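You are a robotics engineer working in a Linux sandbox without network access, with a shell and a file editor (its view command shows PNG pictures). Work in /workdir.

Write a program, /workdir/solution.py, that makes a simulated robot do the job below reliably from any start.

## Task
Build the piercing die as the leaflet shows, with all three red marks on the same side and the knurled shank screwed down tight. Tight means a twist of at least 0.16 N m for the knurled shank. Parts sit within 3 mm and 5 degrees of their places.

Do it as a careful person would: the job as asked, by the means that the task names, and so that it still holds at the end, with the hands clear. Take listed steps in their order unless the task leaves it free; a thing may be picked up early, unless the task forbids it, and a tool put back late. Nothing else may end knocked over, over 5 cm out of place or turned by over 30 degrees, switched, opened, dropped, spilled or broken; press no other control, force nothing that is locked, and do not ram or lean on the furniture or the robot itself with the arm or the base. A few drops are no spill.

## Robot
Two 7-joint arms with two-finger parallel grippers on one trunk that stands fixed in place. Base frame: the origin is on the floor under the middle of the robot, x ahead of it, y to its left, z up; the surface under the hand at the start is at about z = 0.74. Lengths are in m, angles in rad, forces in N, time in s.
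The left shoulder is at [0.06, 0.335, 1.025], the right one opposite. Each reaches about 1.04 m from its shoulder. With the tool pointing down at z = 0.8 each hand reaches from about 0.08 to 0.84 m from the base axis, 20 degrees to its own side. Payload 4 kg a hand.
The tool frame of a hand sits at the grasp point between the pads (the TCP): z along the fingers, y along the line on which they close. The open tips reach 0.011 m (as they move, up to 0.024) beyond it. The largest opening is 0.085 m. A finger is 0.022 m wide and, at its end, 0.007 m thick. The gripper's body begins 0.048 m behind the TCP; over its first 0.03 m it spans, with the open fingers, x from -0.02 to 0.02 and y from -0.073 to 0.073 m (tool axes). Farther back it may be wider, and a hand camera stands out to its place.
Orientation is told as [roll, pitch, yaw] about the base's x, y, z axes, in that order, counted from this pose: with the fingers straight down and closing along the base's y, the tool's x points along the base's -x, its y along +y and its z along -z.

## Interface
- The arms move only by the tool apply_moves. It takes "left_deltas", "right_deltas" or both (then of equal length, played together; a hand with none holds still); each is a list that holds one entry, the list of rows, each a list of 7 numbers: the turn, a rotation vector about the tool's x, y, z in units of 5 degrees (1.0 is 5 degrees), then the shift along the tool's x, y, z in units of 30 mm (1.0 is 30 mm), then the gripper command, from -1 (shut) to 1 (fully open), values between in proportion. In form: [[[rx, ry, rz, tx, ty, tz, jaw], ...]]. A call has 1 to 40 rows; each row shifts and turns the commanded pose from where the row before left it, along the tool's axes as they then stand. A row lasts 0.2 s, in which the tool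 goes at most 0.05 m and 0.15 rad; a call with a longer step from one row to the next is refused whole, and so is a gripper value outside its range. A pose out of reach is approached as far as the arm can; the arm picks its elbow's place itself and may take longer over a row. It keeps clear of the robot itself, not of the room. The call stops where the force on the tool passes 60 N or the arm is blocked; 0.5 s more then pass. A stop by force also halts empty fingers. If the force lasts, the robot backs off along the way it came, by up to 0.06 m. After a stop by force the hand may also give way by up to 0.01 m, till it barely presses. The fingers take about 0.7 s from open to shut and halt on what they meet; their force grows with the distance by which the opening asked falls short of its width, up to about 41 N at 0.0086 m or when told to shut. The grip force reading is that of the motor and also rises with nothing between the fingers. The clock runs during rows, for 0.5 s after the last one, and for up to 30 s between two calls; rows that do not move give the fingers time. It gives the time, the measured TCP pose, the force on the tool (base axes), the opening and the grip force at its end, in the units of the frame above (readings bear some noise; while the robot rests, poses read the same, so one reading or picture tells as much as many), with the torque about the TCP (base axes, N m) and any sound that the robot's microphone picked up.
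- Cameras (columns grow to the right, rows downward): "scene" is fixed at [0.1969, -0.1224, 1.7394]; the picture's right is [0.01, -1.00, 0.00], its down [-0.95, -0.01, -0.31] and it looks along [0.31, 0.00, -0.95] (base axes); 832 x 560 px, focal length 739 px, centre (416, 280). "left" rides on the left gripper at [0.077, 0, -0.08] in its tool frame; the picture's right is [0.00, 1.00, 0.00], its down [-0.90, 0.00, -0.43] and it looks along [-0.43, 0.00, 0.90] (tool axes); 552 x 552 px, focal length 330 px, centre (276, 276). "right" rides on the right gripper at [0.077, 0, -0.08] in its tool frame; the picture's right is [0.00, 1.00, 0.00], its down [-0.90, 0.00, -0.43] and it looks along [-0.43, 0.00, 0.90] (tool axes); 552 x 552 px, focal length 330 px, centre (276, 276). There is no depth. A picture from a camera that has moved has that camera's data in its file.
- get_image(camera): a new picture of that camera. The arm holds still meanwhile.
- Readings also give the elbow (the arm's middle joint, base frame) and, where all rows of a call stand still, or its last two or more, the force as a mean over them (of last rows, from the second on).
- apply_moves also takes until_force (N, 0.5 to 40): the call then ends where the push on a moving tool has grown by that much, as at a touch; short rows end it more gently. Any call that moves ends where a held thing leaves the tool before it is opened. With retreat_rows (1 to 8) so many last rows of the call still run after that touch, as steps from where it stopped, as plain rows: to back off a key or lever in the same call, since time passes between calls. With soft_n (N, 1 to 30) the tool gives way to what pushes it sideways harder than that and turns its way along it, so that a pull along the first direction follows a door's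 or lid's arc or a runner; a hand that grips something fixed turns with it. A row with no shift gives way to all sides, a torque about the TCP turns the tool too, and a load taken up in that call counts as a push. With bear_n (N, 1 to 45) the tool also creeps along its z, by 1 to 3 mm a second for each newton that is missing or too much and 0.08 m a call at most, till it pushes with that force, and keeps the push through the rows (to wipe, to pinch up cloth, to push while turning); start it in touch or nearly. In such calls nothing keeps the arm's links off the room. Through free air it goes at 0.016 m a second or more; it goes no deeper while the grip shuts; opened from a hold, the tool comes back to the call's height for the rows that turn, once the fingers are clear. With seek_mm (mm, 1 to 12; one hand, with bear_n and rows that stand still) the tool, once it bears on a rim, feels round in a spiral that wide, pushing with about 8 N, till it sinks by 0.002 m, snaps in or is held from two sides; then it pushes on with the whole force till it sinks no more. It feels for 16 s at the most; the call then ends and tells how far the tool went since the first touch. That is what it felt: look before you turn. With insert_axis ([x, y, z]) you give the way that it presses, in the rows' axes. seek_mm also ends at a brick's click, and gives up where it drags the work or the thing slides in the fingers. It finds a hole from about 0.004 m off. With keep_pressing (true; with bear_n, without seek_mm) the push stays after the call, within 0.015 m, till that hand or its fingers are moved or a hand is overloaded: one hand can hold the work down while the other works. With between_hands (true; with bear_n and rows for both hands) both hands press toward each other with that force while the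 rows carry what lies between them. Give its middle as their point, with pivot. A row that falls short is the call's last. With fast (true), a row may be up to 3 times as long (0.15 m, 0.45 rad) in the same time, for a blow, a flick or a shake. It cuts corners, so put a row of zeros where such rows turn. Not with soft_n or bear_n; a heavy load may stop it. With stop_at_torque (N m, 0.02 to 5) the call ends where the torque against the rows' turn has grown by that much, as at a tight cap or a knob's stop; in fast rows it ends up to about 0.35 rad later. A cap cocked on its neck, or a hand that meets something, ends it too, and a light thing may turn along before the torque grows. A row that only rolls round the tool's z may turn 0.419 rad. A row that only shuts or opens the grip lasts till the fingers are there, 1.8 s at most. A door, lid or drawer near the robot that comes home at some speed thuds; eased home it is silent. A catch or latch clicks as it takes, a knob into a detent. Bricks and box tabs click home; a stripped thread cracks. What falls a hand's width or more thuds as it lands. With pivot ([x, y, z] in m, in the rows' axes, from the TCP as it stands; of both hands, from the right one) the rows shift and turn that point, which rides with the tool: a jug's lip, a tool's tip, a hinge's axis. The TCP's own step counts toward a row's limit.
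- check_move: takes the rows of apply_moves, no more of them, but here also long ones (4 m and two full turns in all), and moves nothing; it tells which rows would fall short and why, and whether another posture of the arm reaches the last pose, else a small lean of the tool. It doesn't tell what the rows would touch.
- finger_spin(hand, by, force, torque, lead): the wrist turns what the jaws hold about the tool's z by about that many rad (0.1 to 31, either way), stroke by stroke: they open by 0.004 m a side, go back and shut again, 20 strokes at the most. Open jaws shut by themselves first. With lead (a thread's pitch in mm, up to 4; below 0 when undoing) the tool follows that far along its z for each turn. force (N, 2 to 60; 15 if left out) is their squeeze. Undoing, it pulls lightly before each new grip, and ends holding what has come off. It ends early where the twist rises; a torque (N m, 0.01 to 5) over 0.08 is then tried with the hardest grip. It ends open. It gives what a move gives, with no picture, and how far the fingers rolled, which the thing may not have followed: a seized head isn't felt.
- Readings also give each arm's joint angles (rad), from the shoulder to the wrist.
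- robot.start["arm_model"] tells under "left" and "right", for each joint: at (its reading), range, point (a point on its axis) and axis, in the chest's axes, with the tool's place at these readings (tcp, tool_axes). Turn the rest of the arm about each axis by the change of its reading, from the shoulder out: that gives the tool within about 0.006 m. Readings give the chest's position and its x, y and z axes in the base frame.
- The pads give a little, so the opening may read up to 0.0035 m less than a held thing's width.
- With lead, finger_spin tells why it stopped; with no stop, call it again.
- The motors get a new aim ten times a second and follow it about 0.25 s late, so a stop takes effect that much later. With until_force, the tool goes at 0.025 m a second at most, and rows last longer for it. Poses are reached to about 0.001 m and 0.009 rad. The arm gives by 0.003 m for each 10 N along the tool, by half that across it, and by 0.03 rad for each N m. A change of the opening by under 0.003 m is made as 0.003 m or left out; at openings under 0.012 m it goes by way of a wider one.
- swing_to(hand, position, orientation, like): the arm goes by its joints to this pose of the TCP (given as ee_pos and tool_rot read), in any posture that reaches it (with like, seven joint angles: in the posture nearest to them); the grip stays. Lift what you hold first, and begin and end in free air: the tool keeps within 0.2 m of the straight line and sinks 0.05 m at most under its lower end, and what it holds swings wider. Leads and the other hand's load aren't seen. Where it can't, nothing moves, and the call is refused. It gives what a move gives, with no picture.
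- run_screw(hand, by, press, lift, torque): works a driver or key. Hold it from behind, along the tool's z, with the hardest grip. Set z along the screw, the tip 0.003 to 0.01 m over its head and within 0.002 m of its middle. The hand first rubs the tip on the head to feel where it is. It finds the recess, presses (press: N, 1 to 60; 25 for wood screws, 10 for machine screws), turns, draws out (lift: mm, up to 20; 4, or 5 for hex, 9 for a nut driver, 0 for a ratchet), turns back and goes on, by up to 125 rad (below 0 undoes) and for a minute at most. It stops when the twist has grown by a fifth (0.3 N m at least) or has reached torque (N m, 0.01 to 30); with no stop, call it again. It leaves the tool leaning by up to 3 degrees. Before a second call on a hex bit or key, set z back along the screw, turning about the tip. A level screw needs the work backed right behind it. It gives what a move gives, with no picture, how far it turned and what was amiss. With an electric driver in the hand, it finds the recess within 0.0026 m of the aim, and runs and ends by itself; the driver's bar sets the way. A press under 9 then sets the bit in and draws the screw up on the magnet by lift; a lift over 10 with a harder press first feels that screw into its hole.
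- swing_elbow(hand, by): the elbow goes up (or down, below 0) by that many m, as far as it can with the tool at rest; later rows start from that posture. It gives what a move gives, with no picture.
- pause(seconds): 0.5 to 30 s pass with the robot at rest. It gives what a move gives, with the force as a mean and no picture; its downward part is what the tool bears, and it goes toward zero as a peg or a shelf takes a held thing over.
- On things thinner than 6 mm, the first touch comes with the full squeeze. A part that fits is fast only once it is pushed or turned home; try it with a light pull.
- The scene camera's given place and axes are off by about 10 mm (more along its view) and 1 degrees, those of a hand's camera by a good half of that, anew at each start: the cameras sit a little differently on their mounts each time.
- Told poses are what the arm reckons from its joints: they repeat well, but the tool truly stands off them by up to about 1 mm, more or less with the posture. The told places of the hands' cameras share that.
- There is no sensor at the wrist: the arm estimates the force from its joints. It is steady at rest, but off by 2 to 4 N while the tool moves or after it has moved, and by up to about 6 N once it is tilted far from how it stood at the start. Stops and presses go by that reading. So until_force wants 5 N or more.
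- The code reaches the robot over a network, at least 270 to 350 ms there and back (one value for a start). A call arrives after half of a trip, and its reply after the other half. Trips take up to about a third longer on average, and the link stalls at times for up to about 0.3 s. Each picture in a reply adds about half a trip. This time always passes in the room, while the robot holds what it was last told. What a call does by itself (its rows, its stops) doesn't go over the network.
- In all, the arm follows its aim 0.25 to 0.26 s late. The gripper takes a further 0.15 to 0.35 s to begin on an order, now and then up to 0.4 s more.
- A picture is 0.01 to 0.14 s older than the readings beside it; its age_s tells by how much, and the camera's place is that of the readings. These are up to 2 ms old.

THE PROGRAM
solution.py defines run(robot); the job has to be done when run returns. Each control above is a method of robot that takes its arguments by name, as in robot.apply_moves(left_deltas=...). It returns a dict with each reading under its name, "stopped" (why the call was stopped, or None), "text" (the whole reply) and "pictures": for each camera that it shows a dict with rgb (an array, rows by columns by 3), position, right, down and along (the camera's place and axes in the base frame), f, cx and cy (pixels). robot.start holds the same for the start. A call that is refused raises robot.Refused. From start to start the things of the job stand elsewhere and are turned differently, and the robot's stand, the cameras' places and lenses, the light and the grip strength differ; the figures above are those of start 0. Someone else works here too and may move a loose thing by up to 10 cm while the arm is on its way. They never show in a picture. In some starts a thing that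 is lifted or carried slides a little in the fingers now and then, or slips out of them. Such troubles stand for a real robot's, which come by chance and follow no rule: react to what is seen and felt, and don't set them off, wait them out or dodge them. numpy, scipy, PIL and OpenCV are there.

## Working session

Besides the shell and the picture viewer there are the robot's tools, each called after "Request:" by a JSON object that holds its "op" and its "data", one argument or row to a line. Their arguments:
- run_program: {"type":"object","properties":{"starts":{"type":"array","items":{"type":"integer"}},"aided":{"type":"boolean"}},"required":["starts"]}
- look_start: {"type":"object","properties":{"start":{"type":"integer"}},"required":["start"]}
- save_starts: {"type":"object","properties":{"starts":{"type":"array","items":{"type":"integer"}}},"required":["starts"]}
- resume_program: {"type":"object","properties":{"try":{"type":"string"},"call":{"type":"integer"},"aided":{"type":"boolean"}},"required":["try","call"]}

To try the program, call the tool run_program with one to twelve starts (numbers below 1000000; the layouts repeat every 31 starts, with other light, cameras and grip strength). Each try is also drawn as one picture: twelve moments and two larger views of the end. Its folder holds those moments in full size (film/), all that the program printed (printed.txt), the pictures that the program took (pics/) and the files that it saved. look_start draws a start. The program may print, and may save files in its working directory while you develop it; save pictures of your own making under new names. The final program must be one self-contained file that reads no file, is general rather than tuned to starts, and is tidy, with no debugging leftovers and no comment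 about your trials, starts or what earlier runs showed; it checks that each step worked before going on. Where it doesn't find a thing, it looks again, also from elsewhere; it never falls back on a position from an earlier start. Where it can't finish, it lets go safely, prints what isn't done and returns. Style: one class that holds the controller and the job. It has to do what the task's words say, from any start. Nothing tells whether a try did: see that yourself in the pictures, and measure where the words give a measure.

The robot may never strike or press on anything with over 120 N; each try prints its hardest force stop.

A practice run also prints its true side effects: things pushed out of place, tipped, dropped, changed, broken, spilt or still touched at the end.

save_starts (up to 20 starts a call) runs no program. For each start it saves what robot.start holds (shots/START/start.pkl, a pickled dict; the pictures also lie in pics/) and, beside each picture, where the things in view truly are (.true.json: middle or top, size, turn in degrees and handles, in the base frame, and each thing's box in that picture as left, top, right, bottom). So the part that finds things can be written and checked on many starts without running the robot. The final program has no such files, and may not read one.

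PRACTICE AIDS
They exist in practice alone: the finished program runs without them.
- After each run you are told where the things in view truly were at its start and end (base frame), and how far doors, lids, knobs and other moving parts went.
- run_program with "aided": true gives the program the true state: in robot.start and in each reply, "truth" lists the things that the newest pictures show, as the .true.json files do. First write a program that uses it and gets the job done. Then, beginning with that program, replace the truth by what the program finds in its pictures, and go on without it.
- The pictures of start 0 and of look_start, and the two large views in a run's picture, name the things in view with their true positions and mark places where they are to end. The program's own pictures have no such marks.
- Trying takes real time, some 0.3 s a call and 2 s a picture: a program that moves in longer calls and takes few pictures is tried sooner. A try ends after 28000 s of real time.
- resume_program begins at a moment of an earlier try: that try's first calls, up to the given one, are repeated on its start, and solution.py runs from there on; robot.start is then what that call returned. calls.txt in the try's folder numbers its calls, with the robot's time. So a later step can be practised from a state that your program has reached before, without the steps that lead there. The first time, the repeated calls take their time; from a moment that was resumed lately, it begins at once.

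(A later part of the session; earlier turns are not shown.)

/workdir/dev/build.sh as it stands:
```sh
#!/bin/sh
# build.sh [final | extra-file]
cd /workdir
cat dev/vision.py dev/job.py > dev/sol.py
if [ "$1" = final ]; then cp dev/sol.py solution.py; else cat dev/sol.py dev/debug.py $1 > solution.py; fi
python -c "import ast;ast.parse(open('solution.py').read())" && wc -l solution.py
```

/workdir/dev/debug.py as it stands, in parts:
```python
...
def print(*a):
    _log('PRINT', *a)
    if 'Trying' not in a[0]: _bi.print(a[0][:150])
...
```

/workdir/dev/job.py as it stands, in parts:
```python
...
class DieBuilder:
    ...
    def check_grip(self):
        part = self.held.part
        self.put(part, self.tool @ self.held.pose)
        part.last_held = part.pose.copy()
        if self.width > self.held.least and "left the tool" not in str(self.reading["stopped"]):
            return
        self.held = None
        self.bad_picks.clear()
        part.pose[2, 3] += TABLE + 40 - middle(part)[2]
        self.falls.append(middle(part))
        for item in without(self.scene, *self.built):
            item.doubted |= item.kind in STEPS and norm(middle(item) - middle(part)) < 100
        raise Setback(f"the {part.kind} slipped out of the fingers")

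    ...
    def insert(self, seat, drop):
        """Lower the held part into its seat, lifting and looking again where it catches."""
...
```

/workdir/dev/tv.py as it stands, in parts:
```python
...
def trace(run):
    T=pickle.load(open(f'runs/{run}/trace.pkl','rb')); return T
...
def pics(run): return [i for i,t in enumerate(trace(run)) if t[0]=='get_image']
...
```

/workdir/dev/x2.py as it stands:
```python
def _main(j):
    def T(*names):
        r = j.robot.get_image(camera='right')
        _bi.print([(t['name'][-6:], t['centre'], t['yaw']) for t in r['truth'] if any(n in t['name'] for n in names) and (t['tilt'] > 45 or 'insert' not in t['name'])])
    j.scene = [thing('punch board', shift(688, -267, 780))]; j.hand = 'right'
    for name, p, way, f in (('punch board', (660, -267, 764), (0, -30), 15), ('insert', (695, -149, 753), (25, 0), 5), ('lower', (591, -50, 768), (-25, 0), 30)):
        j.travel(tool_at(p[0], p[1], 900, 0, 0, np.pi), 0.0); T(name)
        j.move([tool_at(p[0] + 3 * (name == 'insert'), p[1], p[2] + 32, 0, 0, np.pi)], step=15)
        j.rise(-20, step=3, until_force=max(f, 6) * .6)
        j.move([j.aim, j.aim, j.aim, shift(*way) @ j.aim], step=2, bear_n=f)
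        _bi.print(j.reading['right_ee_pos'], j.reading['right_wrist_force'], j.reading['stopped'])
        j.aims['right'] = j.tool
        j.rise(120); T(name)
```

Request:
{"op": "run_program", "data": {
  "starts": [11,12,14,18,24,27],
  "aided": true
}}

```text
start 11: the program ran to its end; ended at 746 s after 252 calls; force stops 0; side effects: none; picture: runs/013_start11/film.png
truly, at the start (base frame, m): guide pillar middle [0.712, 0.27, 0.806], turned -75.0 degrees; die spring middle [0.745, 0.142, 0.789], turned -75.0 degrees; guide bush middle [0.646, 0.253, 0.774], turned -75.0 degrees; guide pillar middle [0.727, 0.212, 0.806], turned -75.0 degrees; die spring middle [0.68, 0.125, 0.789], turned -75.0 degrees; guide bush middle [0.664, 0.187, 0.774], turned -75.0 degrees; die block middle [0.497, -0.263, 0.774], turned -104.0 degrees; die insert middle [0.565, -0.265, 0.774], turned -104.0 degrees; piercing punch middle [0.612, -0.277, 0.77], turned -104.0 degrees; die insert middle [0.553, -0.312, 0.774], turned -104.0 degrees; piercing punch middle [0.6, -0.324, 0.77], turned -104.0 degrees; die insert middle [0.541, -0.358, 0.774], turned -104.0 degrees; piercing punch middle [0.588, -0.37, 0.77], turned -104.0 degrees; upper die shoe middle [0.71, -0.056, 0.77], turned -90.0 degrees; knurled shank middle [0.764, -0.327, 0.769], turned -170.0 degrees; lower die shoe middle [0.58, -0.05, 0.754], turned -90.0 degrees
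truly, at the end (base frame, m): guide pillar middle [0.58, -0.117, 0.808], turned -120.0 degrees; die spring middle [0.581, 0.015, 0.797], turned -89.0 degrees; guide bush middle [0.581, -0.117, 0.842], turned -104.0 degrees; guide pillar middle [0.58, 0.016, 0.808], turned -90.0 degrees; die spring middle [0.58, -0.116, 0.797], turned -104.0 degrees; guide bush middle [0.58, 0.016, 0.842], turned -90.0 degrees; die block middle [0.58, -0.05, 0.772], turned -90.0 degrees; piercing punch middle [0.589, -0.066, 0.83], turned -71.0 degrees; die insert middle [0.563, -0.05, 0.772], turned -110.0 degrees; upper die shoe middle [0.58, -0.051, 0.836], turned -89.0 degrees; knurled shank middle [0.58, -0.051, 0.867], turned 176.0 degrees; punch board middle [0.532, -0.329, 0.752], turned -105.0 degrees
The die is built and the shank is tight.

start 12: the program ran to its end; ended at 700 s after 256 calls; force stops 0; side effects: none; picture: runs/013_start12/film.png
truly, at the start (base frame, m): guide pillar middle [0.493, 0.344, 0.806], turned -57.0 degrees; die spring middle [0.564, 0.233, 0.789], turned -57.0 degrees; guide bush middle [0.436, 0.307, 0.774], turned -57.0 degrees; guide pillar middle [0.525, 0.293, 0.806], turned -57.0 degrees; die spring middle [0.507, 0.196, 0.789], turned -57.0 degrees; guide bush middle [0.473, 0.25, 0.774], turned -57.0 degrees; die block middle [0.571, -0.191, 0.774], turned -86.0 degrees; die insert middle [0.635, -0.172, 0.774], turned -86.0 degrees; piercing punch middle [0.683, -0.169, 0.77], turned -86.0 degrees; die insert middle [0.639, -0.22, 0.774], turned -86.0 degrees; piercing punch middle [0.686, -0.216, 0.77], turned -86.0 degrees; die insert middle [0.642, -0.268, 0.774], turned -86.0 degrees; piercing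 punch middle [0.69, -0.264, 0.77], turned -86.0 degrees; upper die shoe middle [0.721, 0.02, 0.77], turned -81.0 degrees; knurled shank middle [0.443, -0.209, 0.769], turned -99.0 degrees; pillar board middle [0.502, 0.266, 0.75], turned -57.0 degrees
truly, at the end (base frame, m): guide pillar middle [0.58, -0.066, 0.808], turned -102.0 degrees; guide bush middle [0.58, -0.066, 0.842], turned -89.0 degrees; guide pillar middle [0.58, 0.066, 0.808], turned -76.0 degrees; die spring middle [0.58, -0.067, 0.797], turned -90.0 degrees; guide bush middle [0.58, 0.066, 0.842], turned -74.0 degrees; die block middle [0.58, 0.0, 0.772], turned -90.0 degrees; upper die shoe middle [0.58, 0.0, 0.836], turned -90.0 degrees; knurled shank middle [0.58, 0.0, 0.867], turned -82.0 degrees; pillar board middle [0.502, 0.266, 0.75], turned -57.0 degrees; punch board middle [0.624, -0.243, 0.752], turned -86.0 degrees
The die is built and the shank is tight.

start 14: the program ran to its end; ended at 765 s after 258 calls; force stops 0; side effects: none; picture: runs/013_start14/film.png
truly, at the start (base frame, m): guide pillar middle [0.625, 0.241, 0.806], turned -126.0 degrees; die spring middle [0.548, 0.134, 0.789], turned -126.0 degrees; guide bush middle [0.57, 0.281, 0.774], turned -126.0 degrees; guide pillar middle [0.59, 0.192, 0.806], turned -126.0 degrees; die spring middle [0.493, 0.174, 0.789], turned -126.0 degrees; guide bush middle [0.53, 0.226, 0.774], turned -126.0 degrees; die block middle [0.604, -0.235, 0.774], turned -99.0 degrees; die insert middle [0.672, -0.231, 0.774], turned -99.0 degrees; piercing punch middle [0.719, -0.239, 0.77], turned -99.0 degrees; die insert middle [0.664, -0.279, 0.774], turned -99.0 degrees; piercing punch middle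 [0.711, -0.287, 0.77], turned -99.0 degrees; die insert middle [0.656, -0.326, 0.774], turned -99.0 degrees; piercing punch middle [0.703, -0.334, 0.77], turned -99.0 degrees; upper die shoe middle [0.748, -0.048, 0.77], turned -88.0 degrees; knurled shank middle [0.497, -0.443, 0.762], turned -95.0 degrees; pillar board middle [0.556, 0.204, 0.75], turned -126.0 degrees
truly, at the end (base frame, m): guide pillar middle [0.631, -0.116, 0.808], turned -165.0 degrees; guide bush middle [0.631, -0.116, 0.842], turned -162.0 degrees; guide pillar middle [0.629, 0.016, 0.808], turned -135.0 degrees; guide bush middle [0.629, 0.016, 0.842], turned -134.0 degrees; die block middle [0.63, -0.05, 0.772], turned -90.0 degrees; piercing punch middle [0.639, -0.065, 0.83], turned -68.0 degrees; upper die shoe middle [0.63, -0.05, 0.836], turned -89.0 degrees; knurled shank middle [0.63, -0.05, 0.867], turned 112.0 degrees; punch board middle [0.645, -0.298, 0.752], turned -99.0 degrees; pillar board middle [0.556, 0.204, 0.75], turned -126.0 degrees
The die is built and the shank is tight.

start 18: the program ran to its end; ended at 827 s after 267 calls; force stops 0; side effects: none; picture: runs/013_start18/film.png
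truly, at the start (base frame, m): guide pillar middle [0.451, 0.311, 0.806], turned -80.0 degrees; die spring middle [0.475, 0.181, 0.789], turned -80.0 degrees; guide bush middle [0.384, 0.299, 0.774], turned -80.0 degrees; guide pillar middle [0.462, 0.252, 0.806], turned -80.0 degrees; die spring middle [0.408, 0.169, 0.789], turned -80.0 degrees; guide bush middle [0.396, 0.232, 0.774], turned -80.0 degrees; die block middle [0.538, -0.22, 0.774], turned -88.0 degrees; die insert middle [0.603, -0.202, 0.774], turned -88.0 degrees; piercing punch middle [0.651, -0.2, 0.77], turned -88.0 degrees; die insert middle [0.605, -0.25, 0.774], turned -88.0 degrees; piercing punch middle [0.653, -0.248, 0.77], turned -88.0 degrees; die insert middle [0.607, -0.298, 0.774], turned -88.0 degrees; piercing punch middle [0.655, -0.296, 0.77], turned -88.0 degrees; upper die shoe middle [0.69, 0.057, 0.77], turned -71.0 degrees; knurled shank middle [0.346, -0.253, 0.769], turned -63.0 degrees; punch board middle [0.59, -0.273, 0.752], turned -88.0 degrees
truly, at the end (base frame, m): guide pillar middle [0.53, -0.066, 0.808], turned -120.0 degrees; die spring middle [0.531, 0.066, 0.797], turned -96.0 degrees; guide bush middle [0.53, -0.066, 0.842], turned -120.0 degrees; guide pillar middle [0.53, 0.066, 0.808], turned -107.0 degrees; die spring middle [0.53, -0.067, 0.797], turned -105.0 degrees; guide bush middle [0.531, 0.066, 0.842], turned -91.0 degrees; die block middle [0.53, 0.0, 0.772], turned -90.0 degrees; piercing punch middle [0.539, -0.016, 0.83], turned -72.0 degrees; die insert middle [0.513, -0.001, 0.772], turned -90.0 degrees; piercing punch middle [0.514, -0.001, 0.83], turned -91.0 degrees; die insert middle [0.538, 0.015, 0.772], turned -30.0 degrees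; upper die shoe middle [0.531, -0.001, 0.836], turned -91.0 degrees; knurled shank middle [0.531, -0.001, 0.867], turned -62.0 degrees; pillar board middle [0.43, 0.236, 0.75], turned -80.0 degrees; punch board middle [0.59, -0.273, 0.752], turned -88.0 degrees
The die is built and the shank is tight.

start 24: the program ran to its end; ended at 700 s after 253 calls; force stops 0; side effects: none; picture: runs/013_start24/film.png
truly, at the start (base frame, m): guide pillar middle [0.547, 0.229, 0.806], turned -91.0 degrees; die spring middle [0.544, 0.097, 0.789], turned -91.0 degrees; guide bush middle [0.479, 0.231, 0.774], turned -91.0 degrees; guide pillar middle [0.545, 0.169, 0.806], turned -91.0 degrees; die spring middle [0.476, 0.099, 0.789], turned -91.0 degrees; guide bush middle [0.477, 0.163, 0.774], turned -91.0 degrees; die block middle [0.382, -0.292, 0.774], turned -55.0 degrees; die insert middle [0.427, -0.242, 0.774], turned -55.0 degrees; piercing punch middle [0.466, -0.214, 0.77], turned -55.0 degrees; die insert middle [0.455, -0.281, 0.774], turned -55.0 degrees; piercing punch middle [0.494, -0.253, 0.77], turned -55.0 degrees; die insert middle [0.482, -0.32, 0.774], turned -55.0 degrees; piercing punch middle [0.522, -0.292, 0.77], turned -55.0 degrees; upper die shoe middle [0.662, -0.02, 0.77], turned -111.0 degrees; knurled shank middle [0.657, -0.253, 0.769], turned 99.0 degrees; punch board middle [0.454, -0.308, 0.752], turned -55.0 degrees
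truly, at the end (base frame, m): guide pillar middle [0.53, -0.116, 0.808], turned -120.0 degrees; die spring middle [0.53, 0.016, 0.797], turned -90.0 degrees; guide bush middle [0.53, -0.116, 0.842], turned -119.0 degrees; guide pillar middle [0.53, 0.016, 0.808], turned -105.0 degrees; die spring middle [0.53, -0.116, 0.797], turned -104.0 degrees; guide bush middle [0.529, 0.016, 0.842], turned -105.0 degrees; die block middle [0.53, -0.05, 0.772], turned -90.0 degrees; piercing punch middle [0.539, -0.065, 0.83], turned -47.0 degrees; die insert middle [0.513, -0.05, 0.772], turned -60.0 degrees; piercing punch middle [0.513, -0.05, 0.83], turned -55.0 degrees; piercing punch middle [0.538, -0.035, 0.83], turned 2.0 degrees; upper die shoe middle [0.53, -0.05, 0.836], turned -89.0 degrees; knurled shank middle [0.53, -0.05, 0.867], turned 115.0 degrees; punch board middle [0.454, -0.308, 0.752], turned -55.0 degrees; pillar board middle [0.511, 0.16, 0.75], turned -91.0 degrees
The die is built and the shank is tight.

start 27: the program ran to its end; ended at 884 s after 278 calls; force stops 0; side effects: none; picture: runs/013_start27/film.png
truly, at the start (base frame, m): guide pillar middle [0.589, 0.183, 0.806], turned -114.0 degrees; die spring middle [0.536, 0.062, 0.789], turned -114.0 degrees; guide bush middle [0.527, 0.21, 0.774], turned -114.0 degrees; guide pillar middle [0.565, 0.128, 0.806], turned -114.0 degrees; die spring middle [0.474, 0.089, 0.789], turned -114.0 degrees; guide bush middle [0.499, 0.148, 0.774], turned -114.0 degrees; die block middle [0.677, -0.271, 0.774], turned -110.0 degrees; die insert middle [0.744, -0.28, 0.774], turned -110.0 degrees; piercing punch middle [0.789, -0.296, 0.77], turned -110.0 degrees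; die insert middle [0.728, -0.325, 0.774], turned -110.0 degrees; piercing punch middle [0.773, -0.341, 0.77], turned -110.0 degrees; die insert middle [0.711, -0.37, 0.774], turned -110.0 degrees; piercing punch middle [0.756, -0.386, 0.77], turned -110.0 degrees; upper die shoe middle [0.75, -0.038, 0.77], turned -83.0 degrees; knurled shank middle [0.479, -0.296, 0.769], turned 56.0 degrees; pillar board middle [0.53, 0.132, 0.75], turned -114.0 degrees
truly, at the end (base frame, m): guide pillar middle [0.63, -0.166, 0.808], turned -150.0 degrees; die spring middle [0.629, -0.034, 0.797], turned -119.0 degrees; guide pillar middle [0.63, -0.034, 0.808], turned -119.0 degrees; die spring middle [0.63, -0.166, 0.797], turned -150.0 degrees; die block middle [0.63, -0.1, 0.772], turned -90.0 degrees; die insert middle [0.638, -0.115, 0.772], turned -104.0 degrees; die insert middle [0.613, -0.1, 0.772], turned -123.0 degrees; die insert middle [0.638, -0.085, 0.772], turned -48.0 degrees; upper die shoe middle [0.629, -0.099, 0.836], turned -90.0 degrees; punch board middle [0.705, -0.34, 0.752], turned -110.0 degrees; pillar board middle [0.53, 0.132, 0.75], turned -114.0 degrees
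The die is built and the shank is tight.
```

```bash
cd /workdir && for s in 11 12 14 18 24 27; do echo == $s; grep -E '^(DROP|SHOVE|PRINT|END)|finger_spin' runs/013_start$s/log.txt | cut -c1-420; done; ls runs/013_start27
```

```text
== 11
   #241 t666 finger_spin {'hand': 'right', 'by': 31, 'force': 15, 'torque': 0.24, 'lead': 1.5} right [0.5797, -0.051, 0.8999] F [-1.3, 0.1, 0.5] w 0.0425 ['fingers rolled: 15.184', 'strokes: 6']
   #247 t734 finger_spin {'hand': 'right', 'by': 31, 'force': 15, 'torque': 0.24, 'lead': 1.5} right [0.5807, -0.0515, 0.8989] F [-1.7, -0.3, -0.8] w 0.0425 ['fingers rolled: 10.071', 'strokes: 6', 'stopped: the twist at the wrist rose to the torque asked for']
PRINT The die is built and the shank is tight.
END t 746.2 cpu 81
== 12
   #245 t621 finger_spin {'hand': 'right', 'by': 31, 'force': 15, 'torque': 0.24, 'lead': 1.5} right [0.5805, -0.0002, 0.9012] F [-0.1, -0.4, 1.0] w 0.0421 ['fingers rolled: 15.184', 'strokes: 6']
   #251 t688 finger_spin {'hand': 'right', 'by': 31, 'force': 15, 'torque': 0.24, 'lead': 1.5} right [0.5804, -0.0007, 0.8996] F [0.1, -0.5, 0.3] w 0.0421 ['fingers rolled: 9.861', 'strokes: 6', 'stopped: the twist at the wrist rose to the torque asked for']
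PRINT The die is built and the shank is tight.
END t 699.5 cpu 81
== 14
   #247 t683 finger_spin {'hand': 'right', 'by': 31, 'force': 15, 'torque': 0.24, 'lead': 1.5} right [0.6305, -0.0521, 0.9017] F [0.1, -0.2, 0.9] w 0.0421 ['fingers rolled: 15.359', 'strokes: 6']
   #253 t752 finger_spin {'hand': 'right', 'by': 31, 'force': 15, 'torque': 0.24, 'lead': 1.5} right [0.6298, -0.0519, 0.8999] F [0.7, 0.1, 1.0] w 0.0421 ['fingers rolled: 9.564', 'strokes: 6', 'stopped: the twist at the wrist rose to the torque asked for']
PRINT The die is built and the shank is tight.
END t 764.8 cpu 81
== 18
   #256 t748 finger_spin {'hand': 'right', 'by': 31, 'force': 15, 'torque': 0.24, 'lead': 1.5} right [0.5317, -0.0009, 0.9014] F [-1.2, -0.4, 1.8] w 0.0422 ['fingers rolled: 15.184', 'strokes: 6']
   #262 t816 finger_spin {'hand': 'right', 'by': 31, 'force': 15, 'torque': 0.24, 'lead': 1.5} right [0.5309, -0.0015, 0.9002] F [-1.4, 0.6, -0.3] w 0.0422 ['fingers rolled: 10.036', 'strokes: 6', 'stopped: the twist at the wrist rose to the torque asked for']
PRINT The die is built and the shank is tight.
END t 826.7 cpu 183
== 24
   #242 t623 finger_spin {'hand': 'right', 'by': 31, 'force': 15, 'torque': 0.24, 'lead': 1.5} right [0.5308, -0.0521, 0.9018] F [-0.5, 0.5, 1.0] w 0.042 ['fingers rolled: 15.359', 'strokes: 6']
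   #248 t689 finger_spin {'hand': 'right', 'by': 31, 'force': 15, 'torque': 0.24, 'lead': 1.5} right [0.5306, -0.0517, 0.9001] F [0.7, -2.1, -1.5] w 0.042 ['fingers rolled: 9.303', 'strokes: 6', 'stopped: the twist at the wrist rose to the torque asked for']
PRINT The die is built and the shank is tight.
END t 699.8 cpu 89
== 27
   #267 t806 finger_spin {'hand': 'right', 'by': 31, 'force': 15, 'torque': 0.24, 'lead': 1.5} right [0.6298, -0.0995, 0.9001] F [-0.6, 1.8, 1.9] w 0.0423 ['fingers rolled: 15.359', 'strokes: 6']
   #273 t873 finger_spin {'hand': 'right', 'by': 31, 'force': 15, 'torque': 0.24, 'lead': 1.5} right [0.6293, -0.0989, 0.8998] F [-2.2, -0.1, -0.5] w 0.0432 ['fingers rolled: 10.193', 'strokes: 6', 'stopped: the twist at the wrist rose to the torque asked for']
PRINT The die is built and the shank is tight.
END t 883.5 cpu 230
calls.txt
film
film.png
log.txt
pics
printed.txt
solution.py
trace.pkl
```

View /workdir/runs/013_start27/film.png

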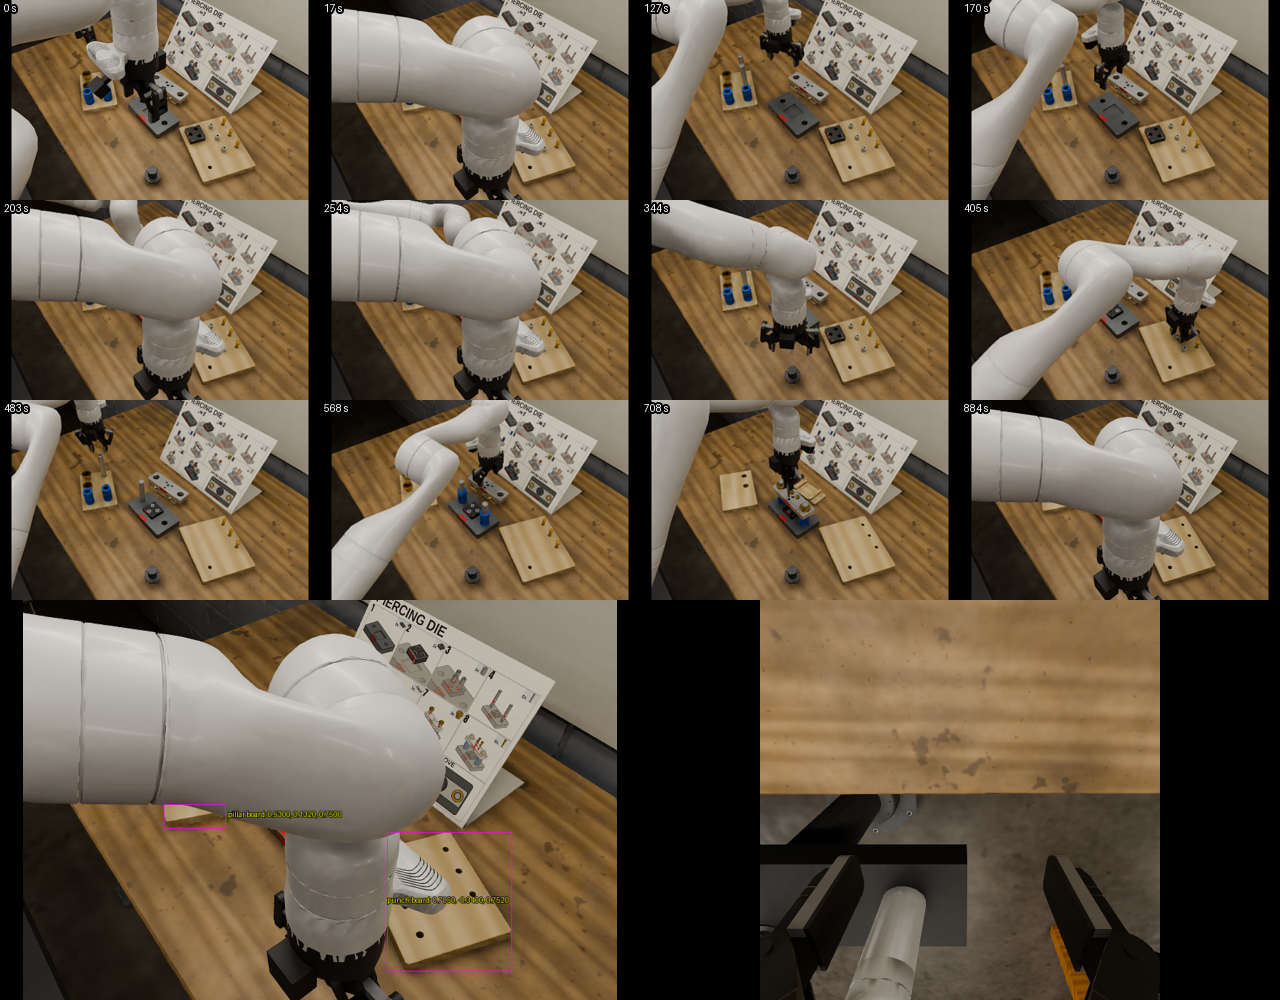

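```bash
cd /workdir && for r in runs/00[6789]* runs/013*; do echo $r $(grep -E '^PRINT' $r/log.txt | sed 's/PRINT Trying again: the //; s/ out of the fingers//' | cut -c1-60 | tr '\n' '|' | cut -c1-260); done; python - <<'E'
import sys; sys.path.insert(0,'dev')
from tv import *
run='013_start27'; T=trace(run)
for t in T[pics(run)[-1]][2]['truth']: print(t['name'],t['centre'],t['tilt'],t['yaw'])
E
cat runs/013_start27/printed.txt | head -20
```

```text
runs/006_start0
runs/007_start1
runs/007_start23
runs/007_start25
runs/007_start30
runs/007_start6
runs/007_start8
runs/008_start0 die insert had been moved.|piercing punch had been moved.|PRINT Trying again: no grip brings the piercing punch to its|PRINT Trying again: no grip brings the piercing punch to its|PRINT Trying again: no grip brings the piercing punch to its|PRINT Trying again:
runs/008_start1 pillar board is nowhere to be seen.|pillar board is nowhere to be seen.|pillar board is nowhere to be seen.|pillar board is nowhere to be seen.|pillar board is nowhere to be seen.|pillar board is nowhere to be seen.|pillar board is nowhere to be seen.|pillar b
runs/008_start2 arm did not reach its pose.|arm did not reach its pose.|
runs/008_start23
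runs/008_start25 guide bush slipped.|
runs/008_start4 die insert does not go into its seat.|
runs/008_start5 lower die shoe is nowhere to be seen.|
runs/008_start6 arm did not reach its pose.|die insert slipped.|
runs/009_start0 PRINT The die is built and the shank is tight.|
runs/009_start1 PRINT The die is built and the shank is tight.|
runs/009_start17 die spring slipped.|die is not where it was.|upper die shoe slipped.|fingers have no room at the upper die shoe.|fingers have no room at the upper die shoe.|fingers have no room at the upper die shoe.|fingers have no room at the upper die shoe.|fingers have no
runs/009_start23 guide pillar slipped.|knurled shank is not in its thread.|PRINT The die is built and the shank is tight.|
runs/009_start25 die insert slipped.|upper die shoe slipped.|piercing punch slipped.|PRINT The die is built and the shank is tight.|
runs/009_start6 PRINT The die is built and the shank is tight.|
runs/013_start11 PRINT The die is built and the shank is tight.|
runs/013_start12 PRINT The die is built and the shank is tight.|
runs/013_start14 PRINT The die is built and the shank is tight.|
runs/013_start18 PRINT The die is built and the shank is tight.|
runs/013_start24 PRINT The die is built and the shank is tight.|
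runs/013_start27 PRINT The die is built and the shank is tight.|
guide pillar [0.63, -0.166, 0.808] 1 -150.0
die spring [0.629, -0.034, 0.797] 0 -119.0
guide bush [0.629, -0.165, 0.842] 0 -150.0
guide pillar [0.63, -0.034, 0.808] 1 -119.0
die spring [0.63, -0.166, 0.797] 0 -150.0
guide bush [0.629, -0.033, 0.842] 0 -136.0
die block [0.63, -0.1, 0.772] 0 -90.0
die insert [0.638, -0.115, 0.772] 0 -104.0
piercing punch [0.637, -0.114, 0.83] 0 -109.0
die insert [0.613, -0.1, 0.772] 0 -123.0
piercing punch [0.638, -0.084, 0.83] 0 -47.0
die insert [0.638, -0.085, 0.772] 0 -48.0
piercing punch [0.612, -0.099, 0.83] 0 -106.0
upper die shoe [0.629, -0.099, 0.836] 0 -90.0
knurled shank [0.629, -0.099, 0.867] 0 56.0
lower die shoe [0.63, -0.1, 0.754] 0 -90.0
The die is built and the shank is tight.grep: runs/006_start0/log.txt: No such file or directory
grep: runs/007_start1/log.txt: No such file or directory
grep: runs/007_start23/log.txt: No such file or directory
grep: runs/007_start25/log.txt: No such file or directory
grep: runs/007_start30/log.txt: No such file or directory
grep: runs/007_start6/log.txt: No such file or directory
grep: runs/007_start8/log.txt: No such file or directory
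```

```bash
cd /workdir && echo "_DROPS = {k: 1 for k in list(STEPS)[4:]}" > dev/x2.py && echo "_DROPS = {k: 1 for k in list(STEPS)[:4]}" > dev/x3.py && echo "_DROPS = {k: 1 for k in STEPS}" > dev/x4.py && cp dev/vision.py dev/vision_v3.py && cp dev/job.py dev/job_v3.py && sh dev/build.sh dev/x2.py
```

```text
1734 solution.py
```

Request:
{"op": "run_program", "data": {
  "starts": [13,15,16,19,20,21],
  "aided": true
}}

```text
start 13: the program ran to its end; ended at 845 s after 235 calls; force stops 0; side effects: none; picture: runs/014_start13/film.png
truly, at the start (base frame, m): guide pillar middle [0.741, 0.239, 0.806], turned -102.0 degrees; die spring middle [0.714, 0.11, 0.789], turned -102.0 degrees; guide bush middle [0.674, 0.253, 0.774], turned -102.0 degrees; guide pillar middle [0.728, 0.18, 0.806], turned -102.0 degrees; die spring middle [0.647, 0.123, 0.789], turned -102.0 degrees; guide bush middle [0.66, 0.186, 0.774], turned -102.0 degrees; die block middle [0.541, -0.257, 0.774], turned -84.0 degrees; die insert middle [0.605, -0.235, 0.774], turned -84.0 degrees; piercing punch middle [0.652, -0.23, 0.77], turned -84.0 degrees; die insert middle [0.61, -0.283, 0.774], turned -84.0 degrees; piercing punch middle [0.658, -0.277, 0.77], turned -84.0 degrees; die insert middle [0.615, -0.33, 0.774], turned -84.0 degrees; piercing punch middle [0.663, -0.325, 0.77], turned -84.0 degrees; upper die shoe middle [0.765, -0.068, 0.77], turned -100.0 degrees; knurled shank middle [0.79, -0.28, 0.769], turned 175.0 degrees; punch board middle [0.596, -0.306, 0.752], turned -84.0 degrees
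truly, at the end (base frame, m): 
Giving up: the upper die shoe could not be fitted. Not fitted: upper die shoe, knurled shank, guide bush, guide bush, piercing punch, piercing punch,

start 15: the program ran to its end; ended at 1181 s after 414 calls; force stops 0; side effects: none; picture: runs/014_start15/film.png
truly, at the start (base frame, m): guide pillar middle [0.519, 0.324, 0.806], turned -69.0 degrees; die spring middle [0.565, 0.201, 0.789], turned -69.0 degrees; guide bush middle [0.455, 0.3, 0.774], turned -69.0 degrees; guide pillar middle [0.54, 0.268, 0.806], turned -69.0 degrees; die spring middle [0.502, 0.177, 0.789], turned -69.0 degrees; guide bush middle [0.479, 0.236, 0.774], turned -69.0 degrees; die block middle [0.506, -0.17, 0.774], turned -96.0 degrees; die insert middle [0.573, -0.162, 0.774], turned -96.0 degrees; piercing punch middle [0.621, -0.167, 0.77], turned -96.0 degrees; die insert middle [0.568, -0.21, 0.774], turned -96.0 degrees; piercing punch middle [0.616, -0.214, 0.77], turned -96.0 degrees; die insert middle [0.564, -0.257, 0.774], turned -96.0 degrees; piercing punch middle [0.611, -0.262, 0.77], turned -96.0 degrees; upper die shoe middle [0.745, -0.068, 0.77], turned -98.0 degrees; knurled shank middle [0.74, -0.242, 0.769], turned 80.0 degrees; pillar board middle [0.512, 0.247, 0.75], turned -69.0 degrees
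truly, at the end (base frame, m): guide pillar middle [0.63, -0.066, 0.808], turned -90.0 degrees; die spring middle [0.63, 0.066, 0.797], turned -90.0 degrees; guide bush middle [0.631, -0.066, 0.842], turned -104.0 degrees; guide pillar middle [0.63, 0.066, 0.808], turned -89.0 degrees; die spring middle [0.63, -0.066, 0.797], turned -89.0 degrees; guide bush middle [0.63, 0.066, 0.842], turned -57.0 degrees; die block middle [0.63, 0.0, 0.772], turned -90.0 degrees; piercing punch middle [0.614, -0.001, 0.83], turned -52.0 degrees; die insert middle [0.613, 0.0, 0.772], turned -106.0 degrees; piercing punch middle [0.639, -0.015, 0.83], turned 16.0 degrees; piercing punch middle [0.639, 0.014, 0.83], turned -163.0 degrees; upper die shoe middle [0.631, 0.0, 0.836], turned -90.0 degrees; knurled shank middle [0.631, 0.0, 0.867], turned 56.0 degrees; pillar board middle [0.512, 0.247, 0.75], turned -69.0 degrees; punch board middle [0.55, -0.23, 0.752], turned -96.0 degrees
The die is built and the shank is tight.

start 16: the program ran to its end; ended at 1287 s after 428 calls; force stops 0; side effects: none; picture: runs/014_start16/film.png
truly, at the start (base frame, m): guide pillar middle [0.585, 0.386, 0.806], turned -71.0 degrees; die spring middle [0.629, 0.262, 0.789], turned -71.0 degrees; guide bush middle [0.521, 0.364, 0.774], turned -71.0 degrees; guide pillar middle [0.605, 0.33, 0.806], turned -71.0 degrees; die spring middle [0.565, 0.239, 0.789], turned -71.0 degrees; guide bush middle [0.544, 0.3, 0.774], turned -71.0 degrees; die block middle [0.542, -0.144, 0.774], turned -83.0 degrees; die insert middle [0.605, -0.121, 0.774], turned -83.0 degrees; piercing punch middle [0.653, -0.115, 0.77], turned -83.0 degrees; die insert middle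 [0.611, -0.169, 0.774], turned -83.0 degrees; piercing punch middle [0.659, -0.163, 0.77], turned -83.0 degrees; die insert middle [0.617, -0.216, 0.774], turned -83.0 degrees; piercing punch middle [0.665, -0.21, 0.77], turned -83.0 degrees; upper die shoe middle [0.66, 0.08, 0.77], turned -95.0 degrees; knurled shank middle [0.407, -0.082, 0.769], turned -45.0 degrees; pillar board middle [0.576, 0.309, 0.75], turned -71.0 degrees
truly, at the end (base frame, m): guide pillar middle [0.53, -0.016, 0.808], turned -105.0 degrees; die spring middle [0.531, 0.116, 0.797], turned -90.0 degrees; guide bush middle [0.53, -0.016, 0.842], turned -104.0 degrees; guide pillar middle [0.53, 0.116, 0.808], turned -105.0 degrees; die spring middle [0.531, -0.016, 0.797], turned -90.0 degrees; guide bush middle [0.53, 0.116, 0.842], turned -173.0 degrees; die block middle [0.53, 0.05, 0.772], turned -90.0 degrees; piercing punch middle [0.539, 0.035, 0.83], turned -56.0 degrees; die insert middle [0.513, 0.05, 0.772], turned -104.0 degrees; piercing punch middle [0.539, 0.064, 0.83], turned -70.0 degrees; piercing punch middle [0.613, 0.025, 0.745], turned 21.0 degrees; upper die shoe middle [0.53, 0.05, 0.836], turned -90.0 degrees; knurled shank middle [0.407, -0.082, 0.769], turned -45.0 degrees; pillar board middle [0.576, 0.309, 0.75], turned -71.0 degrees; punch board middle [0.598, -0.192, 0.752], turned -83.0 degrees
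Giving up: the piercing punch is nowhere to be seen. Not fitted: knurled shank, piercing punch.

start 19: the program ran to its end; ended at 635 s after 217 calls; force stops 0; side effects: none; picture: runs/014_start19/film.png
truly, at the start (base frame, m): guide pillar middle [0.575, 0.451, 0.806], turned -77.0 degrees; die spring middle [0.604, 0.322, 0.789], turned -77.0 degrees; guide bush middle [0.508, 0.435, 0.774], turned -77.0 degrees; guide pillar middle [0.588, 0.392, 0.806], turned -77.0 degrees; die spring middle [0.538, 0.307, 0.789], turned -77.0 degrees; guide bush middle [0.524, 0.369, 0.774], turned -77.0 degrees; die block middle [0.587, -0.081, 0.774], turned -104.0 degrees; die insert middle [0.655, -0.082, 0.774], turned -104.0 degrees; piercing punch middle [0.701, -0.094, 0.77], turned -104.0 degrees; die insert middle [0.643, -0.129, 0.774], turned -104.0 degrees; piercing punch middle [0.689, -0.141, 0.77], turned -104.0 degrees; die insert middle [0.631, -0.175, 0.774], turned -104.0 degrees; piercing punch middle [0.678, -0.187, 0.77], turned -104.0 degrees; upper die shoe middle [0.649, 0.124, 0.77], turned -83.0 degrees; knurled shank middle [0.453, -0.053, 0.769], turned 99.0 degrees; pillar board middle [0.557, 0.375, 0.75], turned -77.0 degrees
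truly, at the end (base frame, m): guide pillar middle [0.53, 0.034, 0.808], turned -120.0 degrees; die spring middle [0.529, 0.166, 0.797], turned -88.0 degrees; guide bush middle [0.508, 0.435, 0.774], turned -77.0 degrees; guide pillar middle [0.53, 0.166, 0.808], turned -104.0 degrees; die spring middle [0.53, 0.034, 0.797], turned -105.0 degrees; guide bush middle [0.524, 0.369, 0.774], turned -77.0 degrees; die block middle [0.53, 0.1, 0.772], turned -90.0 degrees; die insert middle [0.539, 0.085, 0.772], turned -75.0 degrees; piercing punch middle [0.701, -0.094, 0.77], turned -104.0 degrees; die insert middle [0.513, 0.1, 0.772], turned -123.0 degrees; piercing punch middle [0.689, -0.141, 0.77], turned -104.0 degrees; die insert middle [0.539, 0.115, 0.772], turned -60.0 degrees; piercing punch middle [0.678, -0.187, 0.77], turned -104.0 degrees; upper die shoe middle [0.609, 0.103, 0.75], turned -90.0 degrees; knurled shank middle [0.453, -0.053, 0.769], turned 99.0 degrees; pillar board middle [0.557, 0.375, 0.75], turned -77.0 degrees
Giving up: the upper die shoe could not be fitted. Not fitted: upper die shoe, knurled shank, guide bush, guide bush, piercing punch, piercing punch,

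start 20: the program ran to its end; ended at 2068 s after 588 calls; force stops 0; side effects: none; picture: runs/014_start20/film.png
truly, at the start (base frame, m): guide pillar middle [0.538, 0.271, 0.806], turned -126.0 degrees; die spring middle [0.461, 0.164, 0.789], turned -126.0 degrees; guide bush middle [0.483, 0.311, 0.774], turned -126.0 degrees; guide pillar middle [0.503, 0.223, 0.806], turned -126.0 degrees; die spring middle [0.406, 0.204, 0.789], turned -126.0 degrees; guide bush middle [0.443, 0.256, 0.774], turned -126.0 degrees; die block middle [0.573, -0.186, 0.774], turned -83.0 degrees; die insert middle [0.636, -0.163, 0.774], turned -83.0 degrees; piercing punch middle [0.684, -0.157, 0.77], turned -83.0 degrees; die insert middle [0.642, -0.211, 0.774], turned -83.0 degrees; piercing punch middle [0.69, -0.205, 0.77], turned -83.0 degrees; die insert middle [0.648, -0.259, 0.774], turned -83.0 degrees; piercing punch middle [0.696, -0.253, 0.77], turned -83.0 degrees; upper die shoe middle [0.694, 0.06, 0.77], turned -85.0 degrees; knurled shank middle [0.476, -0.045, 0.769], turned -85.0 degrees; pillar board middle [0.469, 0.234, 0.75], turned -126.0 degrees
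truly, at the end (base frame, m): guide pillar middle [0.58, -0.066, 0.808], turned -165.0 degrees; die spring middle [0.581, 0.066, 0.797], turned -135.0 degrees; guide bush middle [0.58, -0.066, 0.842], turned -47.0 degrees; guide pillar middle [0.58, 0.066, 0.808], turned -136.0 degrees; die spring middle [0.579, -0.066, 0.797], turned -151.0 degrees; guide bush middle [0.58, 0.066, 0.842], turned -106.0 degrees; die block middle [0.58, 0.0, 0.772], turned -90.0 degrees; die insert middle [0.589, -0.015, 0.772], turned -75.0 degrees; piercing punch middle [0.563, 0.0, 0.83], turned -20.0 degrees; die insert middle [0.563, 0.0, 0.772], turned -90.0 degrees; piercing punch middle [0.588, 0.014, 0.83], turned 64.0 degrees; die insert middle [0.588, 0.014, 0.772], turned -31.0 degrees; upper die shoe middle [0.58, 0.0, 0.836], turned -90.0 degrees; knurled shank middle [0.58, 0.0, 0.867], turned -117.0 degrees; pillar board middle [0.469, 0.234, 0.75], turned -126.0 degrees; punch board middle [0.629, -0.235, 0.752], turned -83.0 degrees
The die is built and the shank is tight.

start 21: the program ran to its end; ended at 2036 s after 644 calls; force stops 0; side effects: none; picture: runs/014_start21/film.png
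truly, at the start (base frame, m): guide pillar middle [0.629, 0.233, 0.806], turned -102.0 degrees; die spring middle [0.603, 0.103, 0.789], turned -102.0 degrees; guide bush middle [0.563, 0.246, 0.774], turned -102.0 degrees; guide pillar middle [0.617, 0.174, 0.806], turned -102.0 degrees; die spring middle [0.536, 0.117, 0.789], turned -102.0 degrees; guide bush middle [0.549, 0.18, 0.774], turned -102.0 degrees; die block middle [0.616, -0.232, 0.774], turned -101.0 degrees; die insert middle [0.684, -0.23, 0.774], turned -101.0 degrees; piercing punch middle [0.731, -0.24, 0.77], turned -101.0 degrees; die insert middle [0.674, -0.277, 0.774], turned -101.0 degrees; piercing punch middle [0.721, -0.287, 0.77], turned -101.0 degrees; die insert middle [0.665, -0.324, 0.774], turned -101.0 degrees; piercing punch middle [0.712, -0.334, 0.77], turned -101.0 degrees; upper die shoe middle [0.741, 0.064, 0.77], turned -97.0 degrees; knurled shank middle [0.507, -0.086, 0.769], turned -74.0 degrees; pillar board middle [0.582, 0.171, 0.75], turned -102.0 degrees
truly, at the end (base frame, m): guide pillar middle [0.631, -0.116, 0.808], turned -135.0 degrees; guide bush middle [0.631, -0.116, 0.842], turned -66.0 degrees; guide pillar middle [0.63, 0.016, 0.808], turned -120.0 degrees; die spring middle [0.63, -0.116, 0.797], turned -135.0 degrees; guide bush middle [0.629, 0.016, 0.842], turned -119.0 degrees; die block middle [0.63, -0.05, 0.772], turned -90.0 degrees; upper die shoe middle [0.631, -0.05, 0.836], turned -89.0 degrees; knurled shank middle [0.631, -0.05, 0.867], turned -66.0 degrees; punch board middle [0.654, -0.296, 0.752], turned -101.0 degrees; pillar board middle [0.582, 0.171, 0.75], turned -102.0 degrees
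Giving up: the shoe rest could not be put back. Not fitted: die block, die insert, guide pillar, die spring, upper die shoe, guide bush, piercing punc
```

```bash
cd /workdir; for s in 13 15 16 19 20 21; do echo == $s; grep -E '^(DROP|SHOVE|PRINT|END)' runs/014_start$s/log.txt | sed 's/PRINT Trying again: the //; s/ out of the fingers//' | cut -c1-70 | uniq -c | sed 's/^ *1 //' | tr '\n' '|'; echo; done; cat dev/lg.sh; cat dev/drops.py
```

```text
== 13
DROP upper die shoe 7 13|upper die shoe slipped.|SHOVE upper die shoe [695.3 -59.8 767. ] t129.8 y0.3|SHOVE upper die shoe [703.9 -55.8 763.6] t144.8 y0.5|SHOVE upper die shoe [711.6 -67.7 749.8] t180.0 y0.7|fingers have no room at the upper die shoe.|SHOVE upper die shoe [711.7 -67.7 749.8] t180.0 y1.8|fingers have no room at the upper die shoe.|SHOVE upper die shoe [711.8 -67.7 749.8] t180.0 y90.0|fingers have no room at the upper die shoe.|SHOVE upper die shoe [711.7 -67.7 749.8] t180.0 y-177.4|fingers have no room at the upper die shoe.|SHOVE upper die shoe [711.7 -67.7 749.8] t180.0 y-178.0|fingers have no room at the upper die shoe.|SHOVE upper die shoe [711.8 -67.7 749.8] t180.0 y180.0|fingers have no room at the upper die shoe.|SHOVE upper die shoe [711.8 -67.6 749.8] t180.0 y-179.9|fingers have no room at the upper die shoe.|SHOVE upper die shoe [711.8 -67.7 749.8] t180.0 y179.8|fingers have no room at the upper die shoe.|SHOVE upper die shoe [711.8 -67.5 749.8] t180.0 y-0.3|fingers have no room at the upper die shoe.|SHOVE upper die shoe [711.8 -67.5 749.8] t180.0 y174.7|fingers have no room at the upper die shoe.|SHOVE upper die shoe [711.7 -67.7 749.8] t180.0 y1.6|fingers have no room at the upper die shoe.|SHOVE upper die shoe [711.8 -67.7 749.8] t180.0 y90.0|fingers have no room at the upper die shoe.|SHOVE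 upper die shoe [711.8 -67.8 749.8] t180.0 y90.0|fingers have no room at the upper die shoe.|PRINT Giving up: the upper die shoe could not be fitted. Not fitted: u|END t 844.8 cpu 254|
== 15
DROP upper die shoe 5 19|upper die shoe slipped.|guide bush is not where it was.|DROP guide bush 5 12|guide bush slipped.|DROP guide bush 17 21|guide bush slipped.|DROP piercing punch 9 18|piercing punch slipped.|DROP piercing punch 7 18|piercing punch slipped.|DROP piercing punch 11 22|piercing punch slipped.|DROP knurled shank 1 26|knurled shank slipped.|PRINT The die is built and the shank is tight.|END t 1181.1 cpu 190|
== 16
DROP upper die shoe 3 11|upper die shoe slipped.|DROP guide bush 7 12|guide bush slipped.|DROP guide bush 2 19|guide bush slipped.|DROP piercing punch 1 12|piercing punch slipped.|DROP piercing punch 15 17|piercing punch slipped.|DROP piercing punch 13 16|piercing punch slipped.|PRINT Giving up: the piercing punch is nowhere to be seen. Not fitted:|END t 1286.5 cpu 358|
== 19
DROP upper die shoe 8 10|upper die shoe slipped.|SHOVE upper die shoe [608.1 109.7 762.9] t32.2 y0.2|fingers have no room at the upper die shoe.|SHOVE upper die shoe [607.9 109.3 762.6] t31.4 y0.2|SHOVE upper die shoe [609.3 103.2 749.8] t0.0 y0.2|fingers have no room at the upper die shoe.|SHOVE upper die shoe [609.3 103.3 749.8] t0.0 y0.2|fingers have no room at the upper die shoe.|SHOVE upper die shoe [609.3 103.4 749.8] t0.0 y0.2|fingers have no room at the upper die shoe.|SHOVE upper die shoe [609.5 103.2 749.8] t0.0 y0.2|fingers have no room at the upper die shoe.|SHOVE upper die shoe [609.2 103.3 749.8] t0.0 y0.2|fingers have no room at the upper die shoe.|SHOVE upper die shoe [609.4 103.2 749.8] t0.0 y0.2|fingers have no room at the upper die shoe.|SHOVE upper die shoe [609.2 103.1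 749.8] t0.0 y0.2|fingers have no room at the upper die shoe.|SHOVE upper die shoe [609.3 103.2 749.8] t0.0 y0.2|fingers have no room at the upper die shoe.|SHOVE upper die shoe [609.2 103.3 749.8] t0.0 y0.2|fingers have no room at the upper die shoe.|SHOVE upper die shoe [609.2 103.2 749.8] t0.0 y0.2|fingers have no room at the upper die shoe.|SHOVE upper die shoe [609.2 103.2 749.8] t0.0 y0.2|fingers have no room at the upper die shoe.|SHOVE upper die shoe [609.2 103.1 749.8] t0.0 y0.2|fingers have no room at the upper die shoe.|SHOVE upper die shoe [609.2 103.3 749.8] t0.0 y0.2|fingers have no room at the upper die shoe.|PRINT Giving up: the upper die shoe could not be fitted. Not fitted: u|END t 635.0 cpu 194|
== 20
DROP upper die shoe 1 16|upper die shoe slipped.|DROP guide bush 9 13|guide bush slipped.|DROP guide bush 16 22|guide bush slipped.|SHOVE guide bush [573.4 -17.7 780. ] t0.2 y140.5|fingers have no room at the guide bush.|DROP piercing punch 10 16|piercing punch slipped.|DROP piercing punch 4 15|piercing punch slipped.|SHOVE piercing punch [639.2 -62.8 745.1] t85.8 y-83.9|SHOVE piercing punch [638.2  19.3 745.1] t85.8 y-84.2|SHOVE piercing punch [638.5  19.9 744.3] t91.4 y-78.2|SHOVE piercing punch [650.2 -62.1 745.1] t85.8 y-80.8|DROP piercing punch 9 24|piercing punch slipped.|DROP knurled shank 8 9|knurled shank slipped.|PRINT The die is built and the shank is tight.|END t 2067.9 cpu 613|
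== 21
DROP upper die shoe 7 19|upper die shoe slipped.|DROP guide bush 1 14|guide bush slipped.|DROP guide bush 13 22|guide bush slipped.|DROP piercing punch 13 20|piercing punch slipped.|DROP piercing punch 10 23|piercing punch slipped.|SHOVE piercing punch [ 686.7 -161.1  745.1] t85.8 y80.8|DROP piercing punch 17 28|piercing punch slipped.|DROP knurled shank 1 10|knurled shank slipped.|PRINT Giving up: the shoe rest could not be put back. Not fitted: die |END t 2035.8 cpu 377|
#!/bin/sh
# lg.sh run : compact log
sed 's/\["stopped.* in row \([0-9]*\) (.* hand): the force on the tool changed.*/S\1/; s/apply_moves//; s/{.until_force.: \([0-9]*\)}/uf\1/; s/ [0-9.]*s$//; s/  */ /g; s/\[ /[/g; s/ die shoe//; s/guide //; s/piercing //; s/knurled //; s/ die / /' runs/$1/log.txt | awk '/^ pic/{p="@"$5; next} {print NR, p, $0; p=""}' | cut -c1-${W:-170}
from tv import *
# true track of dropped parts
for d in sorted(glob.glob(f'runs/{sys.argv[1].replace("_","_start")}*')):
    run=os.path.basename(d); T=trace(run); L=open(d+'/log.txt').read().split('\n'); print(run)
    for n,l in enumerate(L):
        if 'slipped' not in l: continue
        kind=l.split('the ')[1].split(' slipped')[0]
        k=int([x for x in L[n:] if ' pic ' in x][0].split()[-1]); 
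        i=max(i for i in range(k) if T[i][0]=='apply_moves' and min(T[i][2]['left_width'],T[i][2]['right_width'])<.03 )
        h='left' if 'left_deltas' in T[i][1] else 'right'; p=np.multiply(T[i][2][h+'_ee_pos'],1e3); t0=T[i][2]['t']
        still=[middle(x) for x in T[k][3]['scene'] if x.kind==kind and abs(middle(x)[2]-780)>.01]
        o=[]; last=None
        for q in range(i,min(i+14,len(T))):
            r=T[q][2]
            if isinstance(r,str) or 't' not in r: continue
            if 'until_force' in T[q][1]: break
            for x in r.get('truth') or []:
                c=np.multiply(x['centre'],1e3)
                if x['name']==kind and all(norm(c-s)>6 for s in still) and (last is None or norm(c-last)>3):
                    o.append('%.0fs %s t%d'%(r['t']-t0,c.round().astype(int).tolist(),x['tilt'])); last=c
        print('  ',i,kind.split()[-1],p.round().astype(int).tolist(),' > '.join(o if len(o)<4 else o[:2]+['..']+o[-1:]).replace(', ',','))
```

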